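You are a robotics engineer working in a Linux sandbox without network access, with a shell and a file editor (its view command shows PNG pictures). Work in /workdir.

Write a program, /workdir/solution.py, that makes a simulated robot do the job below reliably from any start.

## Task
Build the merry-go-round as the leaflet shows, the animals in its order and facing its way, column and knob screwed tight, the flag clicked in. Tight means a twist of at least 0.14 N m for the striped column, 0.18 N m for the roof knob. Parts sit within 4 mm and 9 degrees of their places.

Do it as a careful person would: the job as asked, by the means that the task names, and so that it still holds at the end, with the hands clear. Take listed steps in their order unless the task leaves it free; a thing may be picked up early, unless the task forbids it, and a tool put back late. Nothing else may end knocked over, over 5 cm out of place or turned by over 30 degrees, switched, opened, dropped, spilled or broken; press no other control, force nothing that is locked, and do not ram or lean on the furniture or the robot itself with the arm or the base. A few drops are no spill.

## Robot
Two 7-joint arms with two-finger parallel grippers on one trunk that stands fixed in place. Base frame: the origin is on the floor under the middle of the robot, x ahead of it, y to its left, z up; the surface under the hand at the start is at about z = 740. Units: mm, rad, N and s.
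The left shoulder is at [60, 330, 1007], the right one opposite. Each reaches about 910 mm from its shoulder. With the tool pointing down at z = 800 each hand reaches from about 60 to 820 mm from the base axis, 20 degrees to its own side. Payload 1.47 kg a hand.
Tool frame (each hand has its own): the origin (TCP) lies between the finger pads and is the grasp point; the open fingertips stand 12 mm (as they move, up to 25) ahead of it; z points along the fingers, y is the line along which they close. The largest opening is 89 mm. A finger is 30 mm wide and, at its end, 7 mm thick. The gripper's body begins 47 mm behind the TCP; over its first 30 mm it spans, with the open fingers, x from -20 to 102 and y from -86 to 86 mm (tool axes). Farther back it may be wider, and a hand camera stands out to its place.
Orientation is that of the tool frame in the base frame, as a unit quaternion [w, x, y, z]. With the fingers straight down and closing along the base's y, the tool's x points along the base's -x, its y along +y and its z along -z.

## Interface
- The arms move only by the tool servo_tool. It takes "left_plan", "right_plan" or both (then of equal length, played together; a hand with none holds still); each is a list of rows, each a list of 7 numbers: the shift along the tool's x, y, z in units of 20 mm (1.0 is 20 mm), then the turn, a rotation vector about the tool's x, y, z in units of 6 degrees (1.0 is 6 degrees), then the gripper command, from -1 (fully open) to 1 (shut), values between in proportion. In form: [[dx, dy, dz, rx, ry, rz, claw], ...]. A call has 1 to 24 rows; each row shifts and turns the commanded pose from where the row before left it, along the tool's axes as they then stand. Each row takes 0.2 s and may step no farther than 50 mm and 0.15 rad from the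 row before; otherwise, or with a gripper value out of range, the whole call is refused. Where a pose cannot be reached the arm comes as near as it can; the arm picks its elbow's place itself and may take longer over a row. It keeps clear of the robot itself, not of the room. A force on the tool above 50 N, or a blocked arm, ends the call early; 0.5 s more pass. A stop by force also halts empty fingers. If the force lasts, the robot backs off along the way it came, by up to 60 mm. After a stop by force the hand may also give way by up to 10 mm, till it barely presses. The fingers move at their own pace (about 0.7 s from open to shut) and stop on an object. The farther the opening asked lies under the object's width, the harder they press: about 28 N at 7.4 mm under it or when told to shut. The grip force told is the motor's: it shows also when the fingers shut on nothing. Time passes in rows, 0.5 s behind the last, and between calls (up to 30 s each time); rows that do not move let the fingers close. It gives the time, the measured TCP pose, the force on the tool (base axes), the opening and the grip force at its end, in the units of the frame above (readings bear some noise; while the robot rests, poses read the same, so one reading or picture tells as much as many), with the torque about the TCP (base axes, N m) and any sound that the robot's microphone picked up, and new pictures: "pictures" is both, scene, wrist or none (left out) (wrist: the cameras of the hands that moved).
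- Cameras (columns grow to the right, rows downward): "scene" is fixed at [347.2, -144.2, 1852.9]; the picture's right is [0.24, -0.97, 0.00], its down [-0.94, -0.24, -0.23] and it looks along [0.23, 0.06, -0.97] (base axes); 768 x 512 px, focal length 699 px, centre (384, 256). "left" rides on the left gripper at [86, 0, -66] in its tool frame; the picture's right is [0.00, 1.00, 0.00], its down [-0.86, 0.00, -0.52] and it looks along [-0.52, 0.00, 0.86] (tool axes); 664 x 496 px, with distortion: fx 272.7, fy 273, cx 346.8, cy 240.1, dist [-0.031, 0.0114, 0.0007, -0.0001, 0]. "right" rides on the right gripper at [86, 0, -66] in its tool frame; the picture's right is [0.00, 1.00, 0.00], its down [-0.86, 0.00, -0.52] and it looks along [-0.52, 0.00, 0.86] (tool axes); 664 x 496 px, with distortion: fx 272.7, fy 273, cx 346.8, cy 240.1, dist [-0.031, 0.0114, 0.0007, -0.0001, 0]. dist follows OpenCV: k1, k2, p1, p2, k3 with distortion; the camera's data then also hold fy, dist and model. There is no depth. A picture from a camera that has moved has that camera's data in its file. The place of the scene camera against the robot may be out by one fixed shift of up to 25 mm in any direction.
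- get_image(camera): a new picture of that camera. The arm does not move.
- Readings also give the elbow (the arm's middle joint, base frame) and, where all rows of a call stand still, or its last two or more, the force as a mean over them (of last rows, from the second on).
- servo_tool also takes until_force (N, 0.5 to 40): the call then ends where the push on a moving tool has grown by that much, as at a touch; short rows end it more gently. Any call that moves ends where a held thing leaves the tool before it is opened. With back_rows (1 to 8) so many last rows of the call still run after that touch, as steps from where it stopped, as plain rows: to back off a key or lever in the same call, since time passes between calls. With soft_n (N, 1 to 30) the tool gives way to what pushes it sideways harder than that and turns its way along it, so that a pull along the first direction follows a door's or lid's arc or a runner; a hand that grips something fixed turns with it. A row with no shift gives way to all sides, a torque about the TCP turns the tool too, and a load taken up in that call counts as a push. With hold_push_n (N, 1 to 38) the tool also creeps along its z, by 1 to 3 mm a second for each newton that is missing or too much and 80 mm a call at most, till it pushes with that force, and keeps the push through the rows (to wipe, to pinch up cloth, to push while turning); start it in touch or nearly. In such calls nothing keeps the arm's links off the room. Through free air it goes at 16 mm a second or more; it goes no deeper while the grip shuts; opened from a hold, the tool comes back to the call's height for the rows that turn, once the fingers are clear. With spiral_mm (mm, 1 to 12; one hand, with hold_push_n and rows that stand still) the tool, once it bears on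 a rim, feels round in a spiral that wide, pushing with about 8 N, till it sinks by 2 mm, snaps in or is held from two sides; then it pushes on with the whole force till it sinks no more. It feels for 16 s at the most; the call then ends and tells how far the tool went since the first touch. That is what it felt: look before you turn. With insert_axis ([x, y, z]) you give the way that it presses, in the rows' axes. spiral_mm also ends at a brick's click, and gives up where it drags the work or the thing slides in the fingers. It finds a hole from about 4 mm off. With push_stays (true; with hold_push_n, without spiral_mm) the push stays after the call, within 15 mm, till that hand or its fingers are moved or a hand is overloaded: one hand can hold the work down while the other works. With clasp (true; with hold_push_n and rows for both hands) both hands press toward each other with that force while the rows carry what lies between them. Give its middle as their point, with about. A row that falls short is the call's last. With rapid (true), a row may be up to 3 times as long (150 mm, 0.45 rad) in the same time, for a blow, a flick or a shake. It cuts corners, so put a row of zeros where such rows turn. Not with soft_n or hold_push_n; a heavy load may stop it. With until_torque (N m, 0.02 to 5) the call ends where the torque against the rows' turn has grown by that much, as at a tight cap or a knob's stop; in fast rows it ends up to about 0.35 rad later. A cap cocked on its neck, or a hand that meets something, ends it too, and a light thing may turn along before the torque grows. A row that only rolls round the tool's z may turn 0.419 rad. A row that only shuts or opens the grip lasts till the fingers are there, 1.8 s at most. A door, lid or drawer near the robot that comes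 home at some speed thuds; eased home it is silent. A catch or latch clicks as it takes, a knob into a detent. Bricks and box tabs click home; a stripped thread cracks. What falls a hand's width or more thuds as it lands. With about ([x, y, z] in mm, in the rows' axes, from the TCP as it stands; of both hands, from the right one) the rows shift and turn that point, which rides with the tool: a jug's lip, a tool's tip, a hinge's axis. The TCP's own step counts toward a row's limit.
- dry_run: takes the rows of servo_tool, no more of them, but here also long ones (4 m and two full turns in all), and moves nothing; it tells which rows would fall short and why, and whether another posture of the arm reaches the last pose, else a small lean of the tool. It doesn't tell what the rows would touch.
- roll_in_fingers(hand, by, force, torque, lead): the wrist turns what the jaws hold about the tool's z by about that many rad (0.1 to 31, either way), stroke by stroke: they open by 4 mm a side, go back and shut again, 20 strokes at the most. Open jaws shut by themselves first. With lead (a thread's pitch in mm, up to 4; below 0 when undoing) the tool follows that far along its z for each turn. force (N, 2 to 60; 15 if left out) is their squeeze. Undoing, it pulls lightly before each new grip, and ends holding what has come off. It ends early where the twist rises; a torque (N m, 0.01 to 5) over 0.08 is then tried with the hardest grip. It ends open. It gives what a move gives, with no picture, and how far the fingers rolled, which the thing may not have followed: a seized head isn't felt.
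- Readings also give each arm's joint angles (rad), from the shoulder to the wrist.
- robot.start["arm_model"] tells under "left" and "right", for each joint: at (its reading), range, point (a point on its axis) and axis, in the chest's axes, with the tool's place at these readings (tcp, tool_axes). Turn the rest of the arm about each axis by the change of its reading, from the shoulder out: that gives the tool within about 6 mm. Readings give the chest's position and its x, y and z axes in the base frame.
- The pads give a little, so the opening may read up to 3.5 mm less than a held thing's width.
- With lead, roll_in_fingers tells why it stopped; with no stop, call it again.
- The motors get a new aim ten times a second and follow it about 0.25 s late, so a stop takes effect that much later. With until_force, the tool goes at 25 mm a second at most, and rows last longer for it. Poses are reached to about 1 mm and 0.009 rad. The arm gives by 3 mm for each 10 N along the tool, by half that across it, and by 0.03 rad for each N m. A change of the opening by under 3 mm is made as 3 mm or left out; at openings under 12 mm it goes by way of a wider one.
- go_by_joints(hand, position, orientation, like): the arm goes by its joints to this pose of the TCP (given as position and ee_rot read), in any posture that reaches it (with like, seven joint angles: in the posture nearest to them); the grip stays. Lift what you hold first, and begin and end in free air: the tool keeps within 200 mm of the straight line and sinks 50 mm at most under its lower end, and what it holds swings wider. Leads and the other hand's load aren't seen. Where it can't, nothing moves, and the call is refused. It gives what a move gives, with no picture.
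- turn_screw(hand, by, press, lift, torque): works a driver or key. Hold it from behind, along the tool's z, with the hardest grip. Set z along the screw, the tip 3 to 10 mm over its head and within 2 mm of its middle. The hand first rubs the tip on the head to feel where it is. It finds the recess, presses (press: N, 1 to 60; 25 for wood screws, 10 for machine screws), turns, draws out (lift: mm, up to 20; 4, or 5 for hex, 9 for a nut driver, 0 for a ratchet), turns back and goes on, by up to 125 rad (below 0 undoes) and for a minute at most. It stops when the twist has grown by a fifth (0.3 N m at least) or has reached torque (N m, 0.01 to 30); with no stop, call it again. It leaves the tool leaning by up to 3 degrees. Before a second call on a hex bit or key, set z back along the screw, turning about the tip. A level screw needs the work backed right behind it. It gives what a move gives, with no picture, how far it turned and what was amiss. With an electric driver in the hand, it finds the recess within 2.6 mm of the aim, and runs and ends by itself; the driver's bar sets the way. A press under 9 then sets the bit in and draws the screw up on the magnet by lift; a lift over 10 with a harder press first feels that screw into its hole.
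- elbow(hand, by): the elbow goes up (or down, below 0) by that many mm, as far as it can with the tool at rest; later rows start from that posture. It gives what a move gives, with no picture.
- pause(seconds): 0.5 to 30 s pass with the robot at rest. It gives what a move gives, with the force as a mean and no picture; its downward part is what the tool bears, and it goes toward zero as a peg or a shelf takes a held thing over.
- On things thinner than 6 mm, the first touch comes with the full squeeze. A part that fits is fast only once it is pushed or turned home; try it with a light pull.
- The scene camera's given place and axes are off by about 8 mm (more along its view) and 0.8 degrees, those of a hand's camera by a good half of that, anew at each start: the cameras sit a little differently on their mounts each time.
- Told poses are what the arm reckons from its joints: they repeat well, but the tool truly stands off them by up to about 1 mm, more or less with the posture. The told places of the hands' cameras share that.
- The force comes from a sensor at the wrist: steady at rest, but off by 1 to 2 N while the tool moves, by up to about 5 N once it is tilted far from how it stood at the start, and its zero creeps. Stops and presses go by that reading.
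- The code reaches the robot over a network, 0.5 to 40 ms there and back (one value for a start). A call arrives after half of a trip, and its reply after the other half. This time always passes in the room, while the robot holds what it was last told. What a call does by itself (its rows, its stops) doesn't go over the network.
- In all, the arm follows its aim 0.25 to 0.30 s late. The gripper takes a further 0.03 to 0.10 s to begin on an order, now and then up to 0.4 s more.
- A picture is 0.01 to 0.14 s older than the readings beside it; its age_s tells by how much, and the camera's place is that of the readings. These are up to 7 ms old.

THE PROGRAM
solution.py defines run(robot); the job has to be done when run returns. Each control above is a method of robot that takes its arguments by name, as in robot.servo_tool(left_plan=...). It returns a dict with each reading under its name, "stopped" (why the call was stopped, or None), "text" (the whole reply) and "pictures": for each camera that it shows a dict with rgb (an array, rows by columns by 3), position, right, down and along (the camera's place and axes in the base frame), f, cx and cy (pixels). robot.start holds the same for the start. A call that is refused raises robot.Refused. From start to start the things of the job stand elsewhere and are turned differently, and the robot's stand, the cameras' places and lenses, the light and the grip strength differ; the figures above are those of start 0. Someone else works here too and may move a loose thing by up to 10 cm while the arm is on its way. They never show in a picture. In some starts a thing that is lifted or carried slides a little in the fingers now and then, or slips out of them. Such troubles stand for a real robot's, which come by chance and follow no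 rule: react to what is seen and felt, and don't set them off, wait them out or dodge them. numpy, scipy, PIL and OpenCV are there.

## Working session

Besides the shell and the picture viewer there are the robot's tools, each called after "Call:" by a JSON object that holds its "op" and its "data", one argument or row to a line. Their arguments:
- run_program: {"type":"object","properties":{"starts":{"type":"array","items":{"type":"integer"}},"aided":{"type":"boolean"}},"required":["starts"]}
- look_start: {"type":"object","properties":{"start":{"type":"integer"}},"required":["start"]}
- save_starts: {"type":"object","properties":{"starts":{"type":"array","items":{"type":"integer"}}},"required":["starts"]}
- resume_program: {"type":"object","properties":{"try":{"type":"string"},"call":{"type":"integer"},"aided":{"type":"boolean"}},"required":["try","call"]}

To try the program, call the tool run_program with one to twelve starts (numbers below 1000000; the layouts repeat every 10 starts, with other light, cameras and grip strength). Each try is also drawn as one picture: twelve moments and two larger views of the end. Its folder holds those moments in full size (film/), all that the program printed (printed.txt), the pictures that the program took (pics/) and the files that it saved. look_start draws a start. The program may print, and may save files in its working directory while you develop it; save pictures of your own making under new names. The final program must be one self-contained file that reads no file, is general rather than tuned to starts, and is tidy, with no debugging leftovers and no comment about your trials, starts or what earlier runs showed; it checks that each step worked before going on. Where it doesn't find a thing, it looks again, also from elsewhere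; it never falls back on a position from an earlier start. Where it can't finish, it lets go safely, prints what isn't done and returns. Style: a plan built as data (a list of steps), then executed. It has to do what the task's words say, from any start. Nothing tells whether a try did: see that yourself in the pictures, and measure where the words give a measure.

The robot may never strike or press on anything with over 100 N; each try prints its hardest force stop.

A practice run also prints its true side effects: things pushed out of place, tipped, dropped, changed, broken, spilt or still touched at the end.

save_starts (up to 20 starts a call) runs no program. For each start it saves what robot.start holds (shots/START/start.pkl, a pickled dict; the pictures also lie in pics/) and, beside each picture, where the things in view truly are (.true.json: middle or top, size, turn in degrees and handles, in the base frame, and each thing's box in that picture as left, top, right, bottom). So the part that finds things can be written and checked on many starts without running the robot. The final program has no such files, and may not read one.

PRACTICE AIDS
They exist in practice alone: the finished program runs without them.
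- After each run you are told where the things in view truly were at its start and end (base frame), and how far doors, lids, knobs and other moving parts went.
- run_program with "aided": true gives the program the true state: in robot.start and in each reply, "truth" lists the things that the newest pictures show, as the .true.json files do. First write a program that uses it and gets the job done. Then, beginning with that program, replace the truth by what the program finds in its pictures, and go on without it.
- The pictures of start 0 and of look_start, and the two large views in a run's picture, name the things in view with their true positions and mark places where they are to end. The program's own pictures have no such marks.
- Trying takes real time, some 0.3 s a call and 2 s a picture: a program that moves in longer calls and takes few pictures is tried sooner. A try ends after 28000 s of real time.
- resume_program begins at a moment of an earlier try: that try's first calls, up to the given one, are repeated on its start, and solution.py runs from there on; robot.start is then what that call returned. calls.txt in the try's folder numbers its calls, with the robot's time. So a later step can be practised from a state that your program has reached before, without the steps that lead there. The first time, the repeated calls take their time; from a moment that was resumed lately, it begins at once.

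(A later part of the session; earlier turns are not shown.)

```bash
cd /workdir && ls && wc -l dev/*.py
```

```text
dev
dev_031
dev_034
dev_035
dev_036
dev_040
dev_041
dev_042
dev_043
pics
runs
shots
solution.py
start0
tmp
    98 dev/10_geometry.py
    72 dev/20_mesh.py
    80 dev/25_shapes.py
    37 dev/30_gripper.py
   196 dev/40_arm.py
   223 dev/45_parts.py
   215 dev/50_views.py
   105 dev/55_fit.py
   206 dev/60_find.py
   113 dev/65_space.py
   205 dev/70_table.py
    89 dev/75_choose.py
   745 dev/80_builder.py
    62 dev/90_plan.py
    10 dev/dbg.py
    84 dev/lib0.py
    53 dev/lib1.py
   135 dev/trace.py
  2728 total
```

```bash
cd /workdir && cat dev/80_builder.py
```

```text
# ---------------------------------------------------------------------------------------------------- getting about

CAMERA = np.array([86.0, 0.0, -66.0])       # in the tool frame
STATIONS = [  # rounds of places to look from: x, y and the heading, all toward the arm's own side, and the tilt
    [(330, 170, 0, 30), (560, 170, 0, 30), (560, 430, 10, 30), (330, 430, 20, 30)],
    [(450, 520, 50, 25), (660, 330, 0, 20), (640, 120, -25, 30), (400, 60, -50, 25), (380, 300, 0, 0)],
]


class Scout:
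    """Moves the arms through free air, and finds out with their cameras where things are."""

    def __init__(self, robot, names):
        self.arms = [Arm(robot, 'right'), Arm(robot, 'left')]
        self.table = Table(names)

    def other(self, arm):
        return self.arms[arm is self.arms[0]]

    def space(self, arm, *without):
        other = self.other(arm)
        hand = apply(other.tool, np.vstack([box_corners(box) for box in hand_boxes(other.gap)]))
        return Space([hand, *self.table.clouds(arm.load, *without)])

    def glide(self, arm, goal):
        """Takes the hand to the goal by the first route that the arm can follow; tells whether there is one."""
        carry = sorted({self.table.headroom(arm.load, line(arm.aim, goal)), OVER_ALL}) if arm.load else []
        legs = next((legs for legs in routes(arm, goal, self.space(arm), carry) if arm.can_follow(sum(legs, []))), [])
        for leg in legs:
            if not arm.follow(leg + leg[-1:]):
                if 'force' in str(arm.reply['stopped']):
                    raise Trouble(f'the {arm.side} hand met something on its way')
                return False
            arm.raise_elbow()
        return bool(legs)

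    def unwind(self, arm):
        """Takes the arm into its easiest posture, stage by stage, rearing it on the way as far as need be."""
        now, easy, space = arm.read('joint angles'), arm.joints.solve([arm.home])[0][0], self.space(arm)
        shares = np.linspace(0, 1, 2 + int(np.abs(easy - now).max() / 0.1))
        for rear in (0, 0.25, 0.5, 0.8):
            q = now + np.outer(shares, easy - now)
            q[:, 1] -= rear * np.sin(math.pi * shares ** 0.7)
            way = arm.joints.forward(q)[0]
            if min(underside(arm, T) for T in way) > OVER_ALL and space.lets_pass(arm, way, 25, q):
                for stage in q[:0:-7][::-1]:
                    arm.swing(stage)
                return
        raise Trouble(f'the {arm.side} hand cannot get clear')

    def travel(self, arm, goal):
        """Takes the hand to the goal; if need be by way of its easiest posture, taken high over everything."""
        if self.glide(arm, goal):
            return
        top = max([TABLE_Z + 130] + [apply(part.pose, part.shape.corners)[:, 2].max() for part in self.table.toy])
        for floor in (FLOORS[0], top + 70):
            ways = [line(arm.aim, T) for T in ways_up(arm, arm.aim, floor, self.space(arm))]
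            arm.follow(next((way for way in ways if arm.can_follow(way)), ways[0] if ways else []))
        self.unwind(arm)
        if not self.glide(arm, goal):
            raise Trouble(f'the {arm.side} hand has no free way')

    def set_fingers(self, arm, gap):
        """Sets their gap, after lifting the hand to where they have room to move."""
        space, gaps = self.space(arm), np.linspace(arm.gap, gap, 4)
        spots = (T for floor in (0, *FLOORS) for T in ways_up(arm, arm.aim, floor, space))
        spot = next((T for T in spots if min(space.hand_room(T, gap) for gap in gaps) > 13), arm.aim)
        if apart(arm.aim, spot)[0] > 1:
            arm.go([spot])
        arm.set_gap(gap)

    def visit(self, arm, goal):
        """A picture from there, in a list that is empty if the hand cannot get there."""
        if arm.joints.solve([goal])[1][0] > 6 or self.space(arm).room(arm, goal) < 20:
            return []
        try:
            self.travel(arm, goal)
        except (Dropped, Moved):
            raise
        except Trouble:
            return []
        return [arm.look()]

    def park(self, arm):
        """Takes the arm out of the way, and back into its easiest posture."""
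        if apart(arm.aim, arm.home)[0] > 10:
            self.travel(arm, arm.home)
            arm.set_gap(FULL_GAP)
        if np.abs(arm.read('joint angles') - arm.joints.solve([arm.home])[0][0]).max() > 0.6:
            self.unwind(arm)

    def scan(self, arm, stations):
        self.park(self.other(arm))
        views = []
        for x, y, facing, tilt in stations:
            facing = rad(facing) * arm.outward
            views += self.visit(arm, pose((x, y * arm.outward, 1085), hand_rotation(facing, rad(tilt), facing)))
        return views

    def regard(self, arm, point, facing, tilt, toward, distance):
        """Looks at a point; the angles are in degrees, and the headings count from the way to it from the shoulder."""
        ahead = heading(point - arm.joints.shoulder)
        R = hand_rotation(ahead + rad(facing), rad(tilt), ahead + rad(toward))
        return self.visit(arm, pose(point - R @ (CAMERA + distance * unit((-0.3, 0, 1))), R))

    def calibrate_camera(self, arm):
        """Calibrates on the big round parts; returns the pictures taken for that."""
        marks, views, sightings = [self.table[name] for name in ('base', 'platform', 'roof')], [], []
        for stations in STATIONS:
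            views += self.scan(arm, stations)
            sightings = [sighting for part in marks for sighting in sight(views, part)]
            if any(part is marks[0] for _, part, _ in sightings):
                break
        else:
            raise Trouble('the base is nowhere to be seen')
        calibrate(arm, sightings)
        more = [view for angles in ((-100, 20, 0, 290), (0, 15, 0, 270), (100, 20, 0, 290), (60, 45, 60, 330),
                                    (-60, 45, -60, 330)) for view in self.regard(arm, marks[0].middle, *angles)]
        arm.mount = np.eye(4)
        calibrate(arm, sightings + [sighting for part in marks for sighting in sight(more, part)])
        self.park(arm)
        return views + [arm.look()], more

    def survey(self):
        table, (wide, near) = self.table, zip(*(self.calibrate_camera(arm) for arm in self.arms[::-1]))
        views = sum(wide, [])
        table['base'].built = True
        table['leaflet'].pose = find_leaflet(views, table['leaflet'])[0]
        table.discover(views)
        table.discover(sum(near, []))
        for part in table.missing:
            if part.pose is None and part.name != 'holder':
                self.seek(part)

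    def look_round(self, spot, distance):
        """Pictures of a spot from up to three sides."""
        arm = min(self.arms, key=lambda arm: norm(arm.joints.shoulder - spot))
        self.park(self.other(arm))
        angles = ((0, 20, 0), (50, 35, 0), (-50, 35, 0), (0, -15, 0), (110, 25, 0), (-110, 25, 0),
                  (0, 45, 30), (30, 55, 60), (-30, 55, 60), (0, 55, 150), (0, -40, 0))
        return list(itertools.islice((view for facing, tilt, more in angles
                                      for view in self.regard(arm, spot, facing, tilt, facing, distance + more)), 3))

    def look_about(self, spot):
        """Sets of pictures: round the spot if there is one, then of all the table."""
        if spot is not None:
            yield self.look_round(spot, 300)
        for stations, arm in itertools.product(STATIONS[::-1], self.arms):
            yield self.scan(arm, stations)

    def seek(self, part):
        """Looks for a part from one place after another, and makes out from close by how it lies."""
        part.pose = None
        for views in self.look_about(part.lost_at):
            self.table.discover(views)
            views = [] if part.pose is None else self.look_round(part.middle, 170 + part.shape.radius)
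            if self.table.examine(views, part):
                part.lost_at = None
                return self.table.check_neighbours(views, part)

    def whereabouts(self, name):
        """The loose parts of that name whose places are known, after a search for those that were lost."""
        parts = self.table.all(name, built=False)
        for part in parts:
            if part.pose is None or part.lost_at is not None:
                self.seek(part)
        if all(part.pose is None for part in parts):
            raise Trouble(f'the {name} is nowhere to be seen')
        return [part for part in parts if part.pose is not None]

    def inspect(self, arm, part):
        """Measures a part of the toy from above with this arm's camera; tells how well the picture bears it out."""
        self.park(self.other(arm))
        point = apply(part.pose, part.heart)
        for angles in ((0, 25, 0, 230), (40, 35, 40, 260), (-40, 35, -40, 260), (0, 45, 0, 320)):
            for view in self.regard(arm, point, *angles):
                if self.table.track_toy(view):
                    return self.table.track_upright(view, part)
        raise Trouble('the toy is not where it was')

    def confirm(self, arm, part):
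        """Checks in pictures that the part has stayed in its place."""
        view = arm.look()
        self.table.track_toy(view)
        if self.table.track_upright(view, part) > FOUND or self.inspect(arm, part) > FOUND:
            return
        views, place, slot = self.look_round(part.middle, 250), part.pose, part.slot
        score = search(views, part, place, self.table.parts, 2, present=True)[1]
        if score < FOUND:
            part.lose()
            self.table.discover(views)
            if score < SEEN - 0.05 if part.pose is None else norm(part.middle - apply(place, part.heart)) > 5:
                raise Trouble(f'the {part.name} is not in its place')
            part.built, part.pose, part.slot, part.lost_at = True, place, slot, None


# ---------------------------------------------------------------------------------------------------- handling parts

def clicked(sounds):
    """Whether something has clicked home, and not popped out since."""
    return re.findall('snap|click|pop', ' '.join(sounds))[-1:] in (['snap'], ['click'])


def pecks(spacing):
    """Offsets in rings round the aim, for feeling where a part goes in."""
    grid = [spacing * (a * level(0) + b * level(math.pi / 3)) for a in range(-2, 3) for b in range(-2, 3) if abs(a + b) < 3]
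    return sorted(grid, key=lambda offset: (round(norm(offset) / spacing), heading(offset)))


class Handler(Scout):
    """Picks parts up, and puts them where they belong."""

    def approach(self, arm, part, grip):
        """Brings the open hand round the part, measuring the part on the way."""
        self.park(self.other(arm))
        self.set_fingers(arm, grip.opening)
        self.travel(arm, backed(part.pose @ grip.pick, HOVER))
        for distance in (30, 0):
            before, view = part.pose, arm.look()
            if not part.built:
                if not self.table.relocate(view, part):
                    part.lose()
                self.table.review(view, part)
            elif self.table.track_toy(view):
                self.table.track_upright(view, part)
            else:
                self.inspect(arm, part)
                raise Moved('the toy has been moved')
            if part.pose is None or part.strayed(before):
                raise Moved(f'the {part.name} has been moved')
            goal = part.pose @ grip.pick
            way = [backed(goal, distance + 25), backed(goal, distance)]
            if min(self.space(arm).hand_room(T, grip.opening) for T in way + [goal]) < TIGHT - 1.5:
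                raise Moved(f'there is no room beside the {part.name}')
            arm.go(line(arm.aim, way[0]) + line(way[0], way[1], 12 if distance else 4), until_force=8)
        arm.correct(goal)

    def pick(self, arm, part, grip):
        self.approach(arm, part, grip)
        arm.set_gap(0)
        if abs(arm.gap - grip.width) > 3.5 if grip.final else not 6 < arm.gap < grip.opening - 5:
            arm.set_gap(grip.opening)
            part.lose()
            raise Trouble(f'the fingers did not get hold of the {part.name}')
        hold = inv(arm.tool) @ part.pose
        hold = turned(hold, turn_between((hold @ grip.tool)[:3, 1], Y), apply(hold, grip.point))
        arm.load, arm.grip = part, replace(grip, width=min(arm.gap, grip.width))
        arm.hold = shifted(hold, -Y * apply(hold, grip.point)[1])
        arm.taken_from, arm.sounds = part.pose, []
        self.lift(arm)

    def lift(self, arm):
        """Lifts the load till it is clear of what it stood in or on; sideways first if something hangs over it."""
        space, start, part = self.space(arm), arm.aim, arm.load
        rise = next((rise for rise in (25, 40, 60, 80) if space.part_room(part, shifted(part.pose, Z * (rise - 10))) > 6), 25)
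        back = -start[:3, 2] / max(-start[2, 2], 0.5) * (1, 1, 0)
        asides = [0 * X] + [length * level(k * math.pi / 4) for length in (15, 35) for k in range(8) if not part.racked]
        ways = [[shifted(start, aside + slant * height + Z * height) for height in (3, rise / 2, rise, max(rise, 60))]
                for aside in asides for slant in (0 * X, back * (not part.racked))]
        ways = [way for way in ways if min(space.hand_room(T, arm.gap) for T in way) > TIGHT - 1.5] or ways[1:2]
        way = min(ways, key=lambda way: norm((way[-1] - start)[:2, 3]) / 20 + sum(
            max(0, 3 - space.part_room(part, T @ arm.hold)) for T in trail([start, *way], 6)))
        arm.go(line(start, shifted(start, Z * 3), 1.5) + line(shifted(start, Z * 3), way[0], 8) + way[1:3])

    def lookout(self, view, site):
        """A pose near the site from which the camera sees it past the hand and its load (None if there is none)."""
        arm, space = view.arm, self.space(view.arm)
        R, target = (site.pose @ inv(arm.hold))[:3, :3], apply(site.pose, Z * site.travel)
        ball, options = 16 * np.vstack([np.eye(3), -np.eye(3)]), []
        for distance, pitch, side in itertools.product(range(140, 350, 30), (0.5, 0.3, 0.8, 0.1), (0, 0.25, -0.25)):
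            spot = CAMERA + distance * unit((-pitch, side, 1))
            probes, T = apply(view.tool, spot + ball), pose(target - R @ spot, R)
            if (view.shows(probes).all()
                    and not hidden(arm.load.shape, arm.load.pose, view.eye[:3, 3], probes).any()
                    and not any(hidden(part.shape, part.pose, apply(T, CAMERA), target[None] + Z * 15)[0]
                                for part in self.table.toy if part is not site.host)):
                options.append(T)
        strains = arm.joints.solve(options)[1] if options else []
        return next((T for limit in (1.5, 6) for T, strain in zip(options, strains)
                     if strain < limit and space.room(arm, T) > 18 and list(ways_up(arm, T, FLOORS[1], space))), None)

    def measure(self, view, site):
        """Measures the site with the camera of the hand that carries a part to it; tells whether that can see it."""
< truncated lines 284-463 >
...moved(stance, spot, rad(yaw))) for yaw in range(0, 360, 45)]

    def cost_from(self, T, part, sites, final=False):
        """What it would cost to bring the part to one of the sites if it had the pose T."""
        was, part.pose = part.pose, T
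        cost = self.best(grips_on([part], final), sites).cost
        part.pose = was
        return cost

    def relay(self, part, stance, cost, onward=None):
        """Sets the part down in a stance where it costs less than that to take it, either for fitting it or for
        bringing it into the onward stance; tells whether it could."""
        best, takes = Choice(cost - 2), grips_on([part], final=False)
        for side in sorted((1, -1), key=lambda side: -side * part.middle[1]):
            ends = self.stopovers(part, onward, side) if onward is not None else None
            for spot in self.stopovers(part, stance, side):
                choice = self.best(takes, [spot])
                if choice.cost < math.inf:
                    choice.cost = choice.cost / 3 + self.cost_from(spot.pose, part, ends or [spot], final=not ends)
                best = min(best, choice, key=lambda choice: choice.cost)
            if best.arm:
                self.failures.append((best.arm, best.grip.name))
                self.pick(best.arm, part, best.grip)
                self.set_down(best.arm, best.site)
                self.failures.pop()
                return True
        return False

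    def escapes(self, part, space):
        """Straight ways along the table that take a part out into free room, the most promising first."""
        cloud, spot = apply(part.pose, part.shape.cloud), self.free_spot(part, np.sign(part.middle[1]))
        outline, (low, high) = cloud[ConvexHull(cloud[:, :2]).vertices, :2], np.percentile(cloud[:, 2], (0, 100)) + 3
        things = space.points[(space.points[:, 2] < high) & (np.linalg.norm(space.points - part.middle, axis=1) < 350)]
        limits = np.where(things[:, 2] < low, math.inf, np.maximum(depths(outline, things) + 1, -6))
        rolls = part.kind.period == ROUND and abs(part.pose[2, 2]) < 0.5
        angles, ways = [angle for angle in range(0, 360, 9) if not rolls or angle % 180 in (0, 9, 18, 162, 171)], []
        for length, angle in itertools.product(range(40, 201, 20), angles):
            way = length * level(heading(part.pose[:, 2]) + rad(angle))
            room = -depths(outline + way[:2], things).max(initial=-50)
            gain = norm(part.middle[:2] - spot) - norm(part.middle[:2] + way[:2] - spot)
            if room > 8 and gain > -60 and (depths(np.vstack([outline, outline + way[:2]]), things) < limits).all():
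                ways.append((4 * room + gain - length / 3, angle, way))
        ways.sort(key=lambda option: -option[0])
        return [way for k, (_, angle, way) in enumerate(ways) if sum(other[1] == angle for other in ways[:k]) % 4 == 0]

    def best_clutch(self, part):
        """The best choice for carrying a part to a free spot in a rough grip."""
        spots = self.stopovers(part, part.resting(part.pose[2, :3]), np.sign(part.middle[1]))
        return self.best(grips_on([part], False, part.clutches()), spots[::2])

    def drags(self, part):
        """Choices for dragging a part under the fingertips; their costs count how hard it is to take afterward."""
        start, space = part.pose, Space(self.table.clouds(part))
        takes = grips_on([part], False, part.presses(space))
        for way in self.escapes(part, space)[:12]:
            poses = line(start, shifted(start, way), 10)
            choice = self.best(takes, [Site(None, poses[-1])])
            if choice.arm and min(space.hand_room(T @ choice.grip.pick, 0) for T in poses) > TIGHT:
                part.pose = poses[-1]
                choice.cost = choice.cost / 2 + min(self.best_clutch(part).cost, 15)
                part.pose = start
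                yield choice

    def drag(self, arm, part, press, way):
        self.approach(arm, part, press)
        if not arm.shift(-Z * 12, 0.8, until_force=3) and arm.shift(-Z * 2.5):
            arm.shift(way, 6, until_force=12)
        arm.shift(Z * 8, 2)
        self.let_go(arm)
        part.pose = shifted(part.pose, way)

    def haul(self, part):
        """Gets a part out into free room, carried or dragged; tells whether a hand could get at it."""
        choice = min([self.best_clutch(part), *itertools.islice(self.drags(part), 5)], key=lambda choice: choice.cost)
        if not choice.arm:
            return False
        self.failures.append((choice.arm, choice.grip.name))
        if choice.grip.width:
            self.pick(choice.arm, part, choice.grip)
            self.set_down(choice.arm, choice.site)
        else:
            self.drag(choice.arm, part, choice.grip, choice.site.pose[:3, 3] - part.pose[:3, 3])
        part.lose()
        return True

    def best_side(self, part):
        """A round part on its head is the same from all sides; this is the pose for it that suits the hands best."""
        spots = [spot for side in (1, -1) for spot in self.stopovers(part, part.resting(part.kind.falls[0]), side)]
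        return min([part.moved(part.pose, part.middle, rad(yaw)) for yaw in range(0, 360, 30)],
                   key=lambda T: self.cost_from(T, part, spots))

    def make_handy(self, part, cost):
        """Moves a part that is awkward to take, or turns over one that has fallen; tells whether it did anything."""
        kind = part.kind
        if kind.period == ROUND and part.pose[2, 2] < -0.99:
            part.pose = self.best_side(part)
        handy = part.resting(max(kind.falls if kind.lift else kind.rests, key=lambda up: part.pose[2, :3] @ up))
        if self.relay(part, handy, cost):
            return True
        stances = [part.pose, *(part.resting(up) for up in kind.falls)]
        return cost == math.inf and (any(self.relay(part, stance, cost, handy) for stance in stances) or self.haul(part))

    def clear_site(self):
        """Moves those of the last parts away that no hand could get at once the toy has grown."""
        table = self.table
        hull = np.vstack([table['base'].pose[:3, 3] + Z * height + SHAPES['roof'].cloud for height in range(45, 166, 20)])
        for part in (table[name] for name in ('crown ring', 'knob', 'flag')):
            if part.pose is not None and self.best(grips_on([part], False), [Site(None, part.pose)], hull).cost > 8:
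                self.relay(part, part.pose, math.inf)

    def spin(self, angle):
        """Turns the platform by the top of a pole; if a pad can push it along, the fingers need not shut."""
        table, options, axis = self.table, [], self.table['platform'].pose[:3, 3]
        for arm, pole, grip in itertools.product(self.arms, table.all('pole', built=True), POLE_PUSHERS):
            ends = [turned(pole.pose @ grip.tool, Z * angle * share, axis) for share in (0, 0.5, 1)]
            q, strain = arm.joints.solve([backed(ends[0], HOVER), *ends])
            if np.abs(np.diff(q[:, 6])).max() < 2 and strain.max() < math.inf:
                space = self.space(arm)
                room = min(space.hand_room(backed(ends[0], distance), grip.opening) for distance in (0, 30, 60))
                options.append((strain.max() + crowding(room) + grip.cost / 3 + 3 * (grip.name[1] % 180 != 0)
                                + 3 * self.failures.count((arm, grip.name)), arm, pole, grip))
        cost, arm, pole, grip = min(options, key=lambda option: option[0], default=(math.inf,) + (None,) * 3)
        if cost == math.inf:
            raise Trouble('no hand can turn the platform')
        self.failures.append((arm, grip.name))
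        self.approach(arm, pole, grip)
        arm.set_gap(0 if grip.name[1] % 180 else 13)
        start, axis = arm.aim, table['platform'].pose[:3, 3]
        arm.follow([turned(start, Z * angle * share, axis) for share in np.minimum(np.linspace(0.05, 1.1, 22), 1)], until_force=12)
        table.spin(wrap(heading(arm.tool[:3, 3] - axis) - heading(start[:3, 3] - axis)))
        self.let_go(arm)
        table.track_toy(arm.look())
        self.failures.pop()

    def fit(self, step):
        """Puts the step's part in its place; returns the arm, which is still round it, and the part."""
        choice = self.fetch(step)
        arm, part, site = choice.arm, choice.part, choice.site
        for last in (False, True):
            try:
                self.line_up(arm, site)
                self.enter(arm, site, step)
                self.lower(arm, site)
                break
            except Dropped:
                if norm((part.lost_at - apply(site.pose, part.heart))[:2]) > 8:
                    raise
                break                   # it fell right over its place, and may well be in it
            except Trouble as trouble:
                if last or isinstance(trouble, Moved) or not site.host.built:
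                    raise
        part.built, part.slot, part.pose = True, site.slot, site.pose
        if step.part == 'pole':
            part.pose = site.host.pose @ hole(site.slot) @ pose(Z * step.seat)
        self.failures.clear()
        return arm, part

    def release(self, arm, part, step):
        """All that a part needs which is held by its own weight."""
        self.let_go(arm)
        return arm

    def straddle(self, arm, part, ways):
        """Lets go of a part of the toy, and comes back to it from above with the hand that best can; returns its arm."""
        self.empty(arm)
        self.confirm(arm, part)
        choice = self.best([(part, grip) for grip in ways], [Site(None, part.pose)])
        if choice.cost == math.inf:
            raise Trouble(f'no hand can get over the {part.name}')
        self.failures.append((choice.arm, choice.grip.name))
        self.approach(choice.arm, part, choice.grip)
        return choice.arm

    def turn_tight(self, arm, part, step):
        """Turns what is between the fingers till it has run down its thread and is tight."""
        arm.load = None
        for _ in range(5):
            report = arm.do('roll_in_fingers', by=31, lead=PITCH, torque=TWIST)
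            slip = re.search(r'at about ([\d.]+) N m', report)
            part.turns += float(re.search(r'fingers rolled: ([\d.]+)', report)[1]) / (2 * math.pi)
            if 'rose to the torque' in report or slip and float(slip[1]) > step.torque + 0.02:
                break
        else:
            raise Trouble(f'the {part.name} does not come tight')
        arm.opening = arm.gap
        if part.turns * PITCH < step.thread / 2:
            arm.do('roll_in_fingers', by=-2 * math.pi * part.turns, lead=-PITCH)
            part.turns = 0.0
            raise Trouble(f'the {part.name} binds on its thread')
        part.pose = pose(apply(self.table[step.host].pose, Z * step.seat), part.pose[:3, :3])
        return self.release(arm, part, step)

    def screw_column(self, arm, column, step):
        """The fingers only just reach the column's body, with the palm right over the top of its rod."""
        arm = self.straddle(arm, column, COLUMN_TURNERS)
        if arm.shift(-Z * 16, 1, until_force=3):
            raise Trouble('the column is not standing on its stud')
        arm.shift(Z * 1.5)
        return self.turn_tight(arm, column, step)

    def screw_knob(self, arm, knob, step):
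        if not arm.load:
            arm = self.straddle(arm, knob, [grip for grip in knob.kind.grips if grip.final])
        return self.turn_tight(arm, knob, step)

    def push_home(self, arm, depth):
        """Pushes down ever harder till a click is heard; tells whether one was."""
        for force in (12, 22, 32, 39):
            if not clicked(arm.sounds):
                arm.shift(-Z * depth, depth / 23.5, until_force=force)
                arm.relax()
        return clicked(arm.sounds)

    def click_in(self, arm, flag, step):
        """Pushes the flag home while it is in the fingers, or else with their tips on its top."""
        if not (arm.load and self.push_home(arm, 28)):
            arm = self.straddle(arm, flag, FLAG_PRESSERS)
            arm.set_gap(0)
            home = self.push_home(arm, 22)
            arm.shift(Z * 15)
            if not home:
                raise Trouble('the flag does not click')
        return self.release(arm, flag, step)

    def put_back(self, arm):
        """Sets the load down where it was taken from, or else on a free spot."""
        part, was = arm.load, arm.taken_from
        back = Site(None, was, 14.0 * (part.kind.lift > 0 and was[2, 2] > 0.98))
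        sites = [back] * bool(back.travel or self.space(arm).part_room(part, was) > 5)
        sites += [site for side in (1, -1) for site in self.stopovers(part, part.resting(was[2, :3]), side)]
        efforts = [self.effort(arm, site) + 5 * (site is not back) for site in sites]
        for k in np.argsort(efforts)[:3]:
            if arm.load and efforts[k] < math.inf and self.safely(self.set_down, arm, sites[k]):
                part.lose()

    def let_down(self, arm):
        """Lowers the load, however it hangs, onto a free spot."""
        part, space = arm.load, self.space(arm)
        self.glide(arm, part.moved(arm.aim @ arm.hold, self.free_spot(part, arm.outward)) @ inv(arm.hold))
        way = line(arm.aim, shifted(arm.aim, Z * (TABLE_Z - arm.aim[2, 3])), 5)
        rooms = [min(space.hand_room(T, arm.gap), space.arm_room(arm, [q])) for T, q in zip(way, arm.joints.solve(way)[0])]
        arm.follow(way[:np.argmax(np.less(rooms, TIGHT))], until_force=4)
        self.let_go(arm)
        part.lose()

    def empty(self, arm):
        """Frees the hand; a loose part is put down before the fingers open."""
        if arm.load and not arm.load.built and arm.taken_from is not None:
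            self.put_back(arm)
        if arm.load and not arm.load.built:
            self.let_down(arm)
        if arm.load or self.space(arm).room(arm, arm.aim) < 15:
            self.let_go(arm)

    @staticmethod
    def safely(action, *arguments):
        """Tells whether the action went through. Whatever ends it is told, and must not keep the hands from being freed."""
        try:
            action(*arguments)
        except Exception as trouble:
            print(f'{type(trouble).__name__}: {trouble}')
            return False
        return True

    def recover(self):
        for arm in self.arms:
            self.safely(self.empty, arm)

    def attempt(self, job):
        """Has one more try at what is left of a job."""
        job.tries += 1
        if not job.placed:
            (job.arm, job.part), job.fast, job.checked = self.fit(job.step), False, False
        if not job.fast:
            job.arm, job.fast = job.step.finish(self, job.arm, job.part, job.step), True
        self.confirm(job.arm, job.part)
        job.checked = True
        self.failures.clear()

    def stand_clear(self):
        self.recover()
        for arm in self.arms:
            self.safely(self.park, arm)
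```

```bash
cd /workdir && sed -n 282,466p dev/80_builder.py
```

```text
    def measure(self, view, site):
        """Measures the site with the camera of the hand that carries a part to it; tells whether that can see it."""
        arm, table = view.arm, self.table
        lookout = None if arm.load.broad else self.lookout(view, site)
        if lookout is not None:
            self.travel(arm, lookout)
            view = arm.look()
            table.track_load(view)
            if not table.track_toy(view):
                self.inspect(arm, site.host)
            elif 0 < table.track_upright(view, site.host) < SEEN - 0.15 and site.host.name == 'pole':
                self.confirm(arm, site.host)
        return lookout is not None

    def effort(self, arm, site):
        """What it costs the arm to bring its load down on a site."""
        first, last = site.above @ inv(arm.hold), shifted(site.pose, Z * 2) @ inv(arm.hold)
        return Ways(arm, self.space(arm), [(first, last, arm.gap + RELEASE)]).cost(0)

    def line_up(self, arm, site):
        """Brings the load over its site, after measuring both."""
        table, view, planned, measured = self.table, arm.look(), site.pose, False
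        table.track_load(view)
        for _ in range(3):
            measured = site.host and (measured or self.measure(view, site))
            if apart(planned, site.pose)[0] > 12 and self.effort(arm, site) > 9:
                raise Moved('the toy has been moved')
            self.travel(arm, site.above @ inv(arm.hold))
            before, view = site.pose, arm.look()
            if site.host and not (measured and table.track_toy(view, ROUGHLY)
                                  or table.track_toy(self.other(arm).look(), ROUGHLY)):
                raise Moved('the toy has been moved')
            slid, moved = table.track_load(view)[0] > 6, apart(before, site.pose)[0] > 6
            if not (slid or moved):
                return
            measured = measured and not moved

    def sink(self, arm, site, bottom):
        """Lowers the load to that height over its seat, giving way where it is pushed aside; tells whether it got there."""
        free = arm.read('contact_force')
        for _ in range(5):
            left = site.height(arm.load) - bottom
            if left < 12 or arm.shift(-Z * (left - 5), 3, until_force=6):
                arm.shift(-Z * (site.height(arm.load) - bottom + 2), 1, until_force=4)
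            if site.height(arm.load) < bottom + 2:
                return True
            arm.follow([shifted(arm.aim, -Z * 3)] * 2)
            push = arm.read('contact_force') - free
            blocked = push[2] > 3.3
            if blocked and norm(push[:2]) < 1.2:
                break
            arm.follow([shifted(arm.aim, np.r_[0.2 * push[:2].clip(-6, 6) + 0.6 * blocked * unit(push[:2]), 3.5 * blocked])] * 2)
        return False

    def starts_thread(self, arm):
        """Turns the load half round under a light push, and tries with a light pull whether a thread holds it."""
        axis, back = arm.load.pose[:3, 3], max(0.0, 0.5 - arm.read('joint angles')[6])
        arm.follow([turned(arm.aim, Z * angle, axis) for angle in np.linspace(0, back, 2 + int(back / 0.13))])
        arm.follow([turned(arm.aim, -Z * angle, axis) for angle in np.linspace(0, 3, 23)], hold_push_n=4)
        arm.shift(Z * 1.2)
        return not arm.shift(Z * 13, 0.6, until_force=6.5)

    def enter(self, arm, site, step):
        """Feels round the site till the load goes in. Where the way in is too short to tell by, a thread has to."""
        for offset in pecks(1.2 * step.play):
            start = shifted(site.pose, Z * (site.travel + 5) + offset) @ inv(arm.hold)
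            arm.go(line(arm.aim, start, 8))
            arm.correct(start)
            sunk = self.sink(arm, site, max(site.travel - 8, site.travel / 5))
            if self.starts_thread(arm) if site.travel < 4 else sunk:
                return
            arm.shift(Z * (site.travel + 5 - site.height(arm.load)), 2, until_force=7)
        arm.shift(Z * CLEAR, 4, until_force=7)
        raise Trouble(f'the {step.part} does not go in')

    def lower(self, arm, site):
        """Slides the load down to its seat. Where it jams, rocking the hand swivels it straight between the fingers."""
        for _ in range(3):
            if self.sink(arm, site, 0.5) or site.height(arm.load) < 7:
                return
            start, pivot = arm.aim, apply(arm.load.pose, Z * 15)
            for lean in (0.12, -0.12, 0.07, -0.07, 0):
                arm.follow(line(arm.aim, turned(start, start[:3, 1] * lean, pivot), 2), until_force=10)

    def let_go(self, arm, opening=0.0):
        arm.load = None
        arm.relax()
        arm.set_gap(max(arm.gap + RELEASE, opening))
        arm.go(line(arm.aim, backed(arm.aim, 45), 10))

    def set_down(self, arm, site):
        part = arm.load
        self.line_up(arm, site)
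        arm.go([shifted(site.pose @ inv(arm.hold), Z * (site.travel + 8))])
        self.lower(arm, site)
        self.let_go(arm, arm.grip.opening - 4)
        part.pose = site.pose
        if site.pose[2, :3] @ arm.taken_from[2, :3] < 0.97:
            part.lose()                 # it has been turned over, and may have tipped on


# ---------------------------------------------------------------------------------------------------- building

PITCH = 1.25                # of both threads
TWIST = 0.26                # N m; what they are tightened with
ROD_TOP, PALM = 152.6, 47.2
COLUMN_TURNERS = grips((0, 0, ROD_TOP - PALM + 9 - fingertip(32)), 32, 0, ALL_ROUND, (0,))
FLAG_PRESSERS = grips((0, 0, 68), 0, 0, ALL_ROUND, (0, 12, 24))
POLE_PUSHERS = grips((0, 0, 104), 10, 6, FOUR_SIDES, (0, 15, 30))


class Builder(Handler):
    """Carries out the steps of the plan."""

    def __init__(self, robot):
        super().__init__(robot, ['leaflet', 'base', 'platform', 'roof', 'column', 'elephant', 'rabbit', 'lion', 'crown ring',
                                 'flag', 'bearing ring', 'pony', 'pole', 'pole', 'pole', 'pole', 'knob', 'holder'])
        self.failures = []      # the arms and grips with which something went wrong

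    def sites(self, step):
        table, seat = self.table, pose(Z * (step.seat + step.thread))
        poles = table.all('pole', built=True)
        if step.part == 'pole':
            return [Site(table['platform'], hole(slot) @ turned(seat, Z * k * SQUARE, Z), step.travel, slot)
                    for slot in range(4) for k in range(4) if all(pole.slot != slot for pole in poles)]
        if step.host == 'pole':
            return [Site(pole, turned(seat, Z * SQUARE, Z), step.travel, pole.slot) for pole in poles
                    if not step.ahead or pole.slot == (table['pony'].slot + step.ahead) % 4]
        return [Site(table[step.host], turned(seat, Z * rad(yaw), Z), step.travel) for yaw in ALL_ROUND]

    def best(self, takes, sites, *obstacles):
        parts = {part for part, _ in takes}
        spaces = [Space([*self.table.clouds(*gone), *obstacles]) for gone in ((), parts if len(parts) == 1 else ())]
        return choose(self.arms, *spaces, takes, sites, self.failures)

    def arrange(self, takes, step):
        """The best choice for a step, also counting on turns of the platform."""
        best = self.best(takes, self.sites(step))
        turnable = step.host in ('platform', 'pole') and self.table.all('pole', built=True)
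        for angle in (45, -45, 90, -90, 135, -135, 180) if turnable else ():
            toll = 1.5 + abs(angle) / 150
            if best.cost > toll + 1.8:
                self.table.spin(rad(angle))
                choice = self.best(takes, self.sites(step))
                self.table.spin(-rad(angle))
                best = min(best, replace(choice, cost=choice.cost + toll, spin=angle), key=lambda choice: choice.cost)
        return best

    def fetch(self, step):
        """Gets the step's part into a hand that can fit it, turning the platform or moving the part first if need be."""
        bearable = 9
        for _ in range(8):
            parts = self.whereabouts(step.part)
            choice = self.arrange(grips_on(parts, final=True), step)
            try:
                if choice.cost > bearable and self.make_handy(parts[0], choice.cost):
                    bearable = 1e3
                elif choice.cost == math.inf:
                    break
                elif choice.spin:
                    self.spin(rad(np.clip(choice.spin, -90, 90)))
                else:
                    self.failures.append((choice.arm, choice.grip.name))
                    if choice.part.broad:
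                        self.inspect(choice.arm, choice.site.host)
                    self.pick(choice.arm, choice.part, choice.grip)
                    return choice
            except Moved:
                self.failures.clear()
        raise Trouble(f'the {step.part} cannot be picked up')

    def free_spot(self, part, side):
        """A place for the part on the left (1) or right (-1) of the table, with room round it and in easy reach."""
        spots = np.array(list(itertools.product(range(380, 661, 20), side * np.arange(0, 481, 20))), float)
        room = cKDTree(np.vstack(self.table.clouds(part))[:, :2]).query(spots)[0] - part.shape.radius
        room = np.minimum(room, np.linalg.norm(spots - self.table['base'].middle[:2], axis=1) - 190)
        return spots[np.argmax(np.minimum(room, 60) - np.linalg.norm(spots - (450, 0), axis=1) / 10 - 1e3 * (room < 25))]

    def stopovers(self, part, stance, side):
        """Poses for the part on a free spot, turned this way and that."""
        spot = self.free_spot(part, side)
        return [Site(None, part.moved(stance, spot, rad(yaw))) for yaw in range(0, 360, 45)]

    def cost_from(self, T, part, sites, final=False):
        """What it would cost to bring the part to one of the sites if it had the pose T."""
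```

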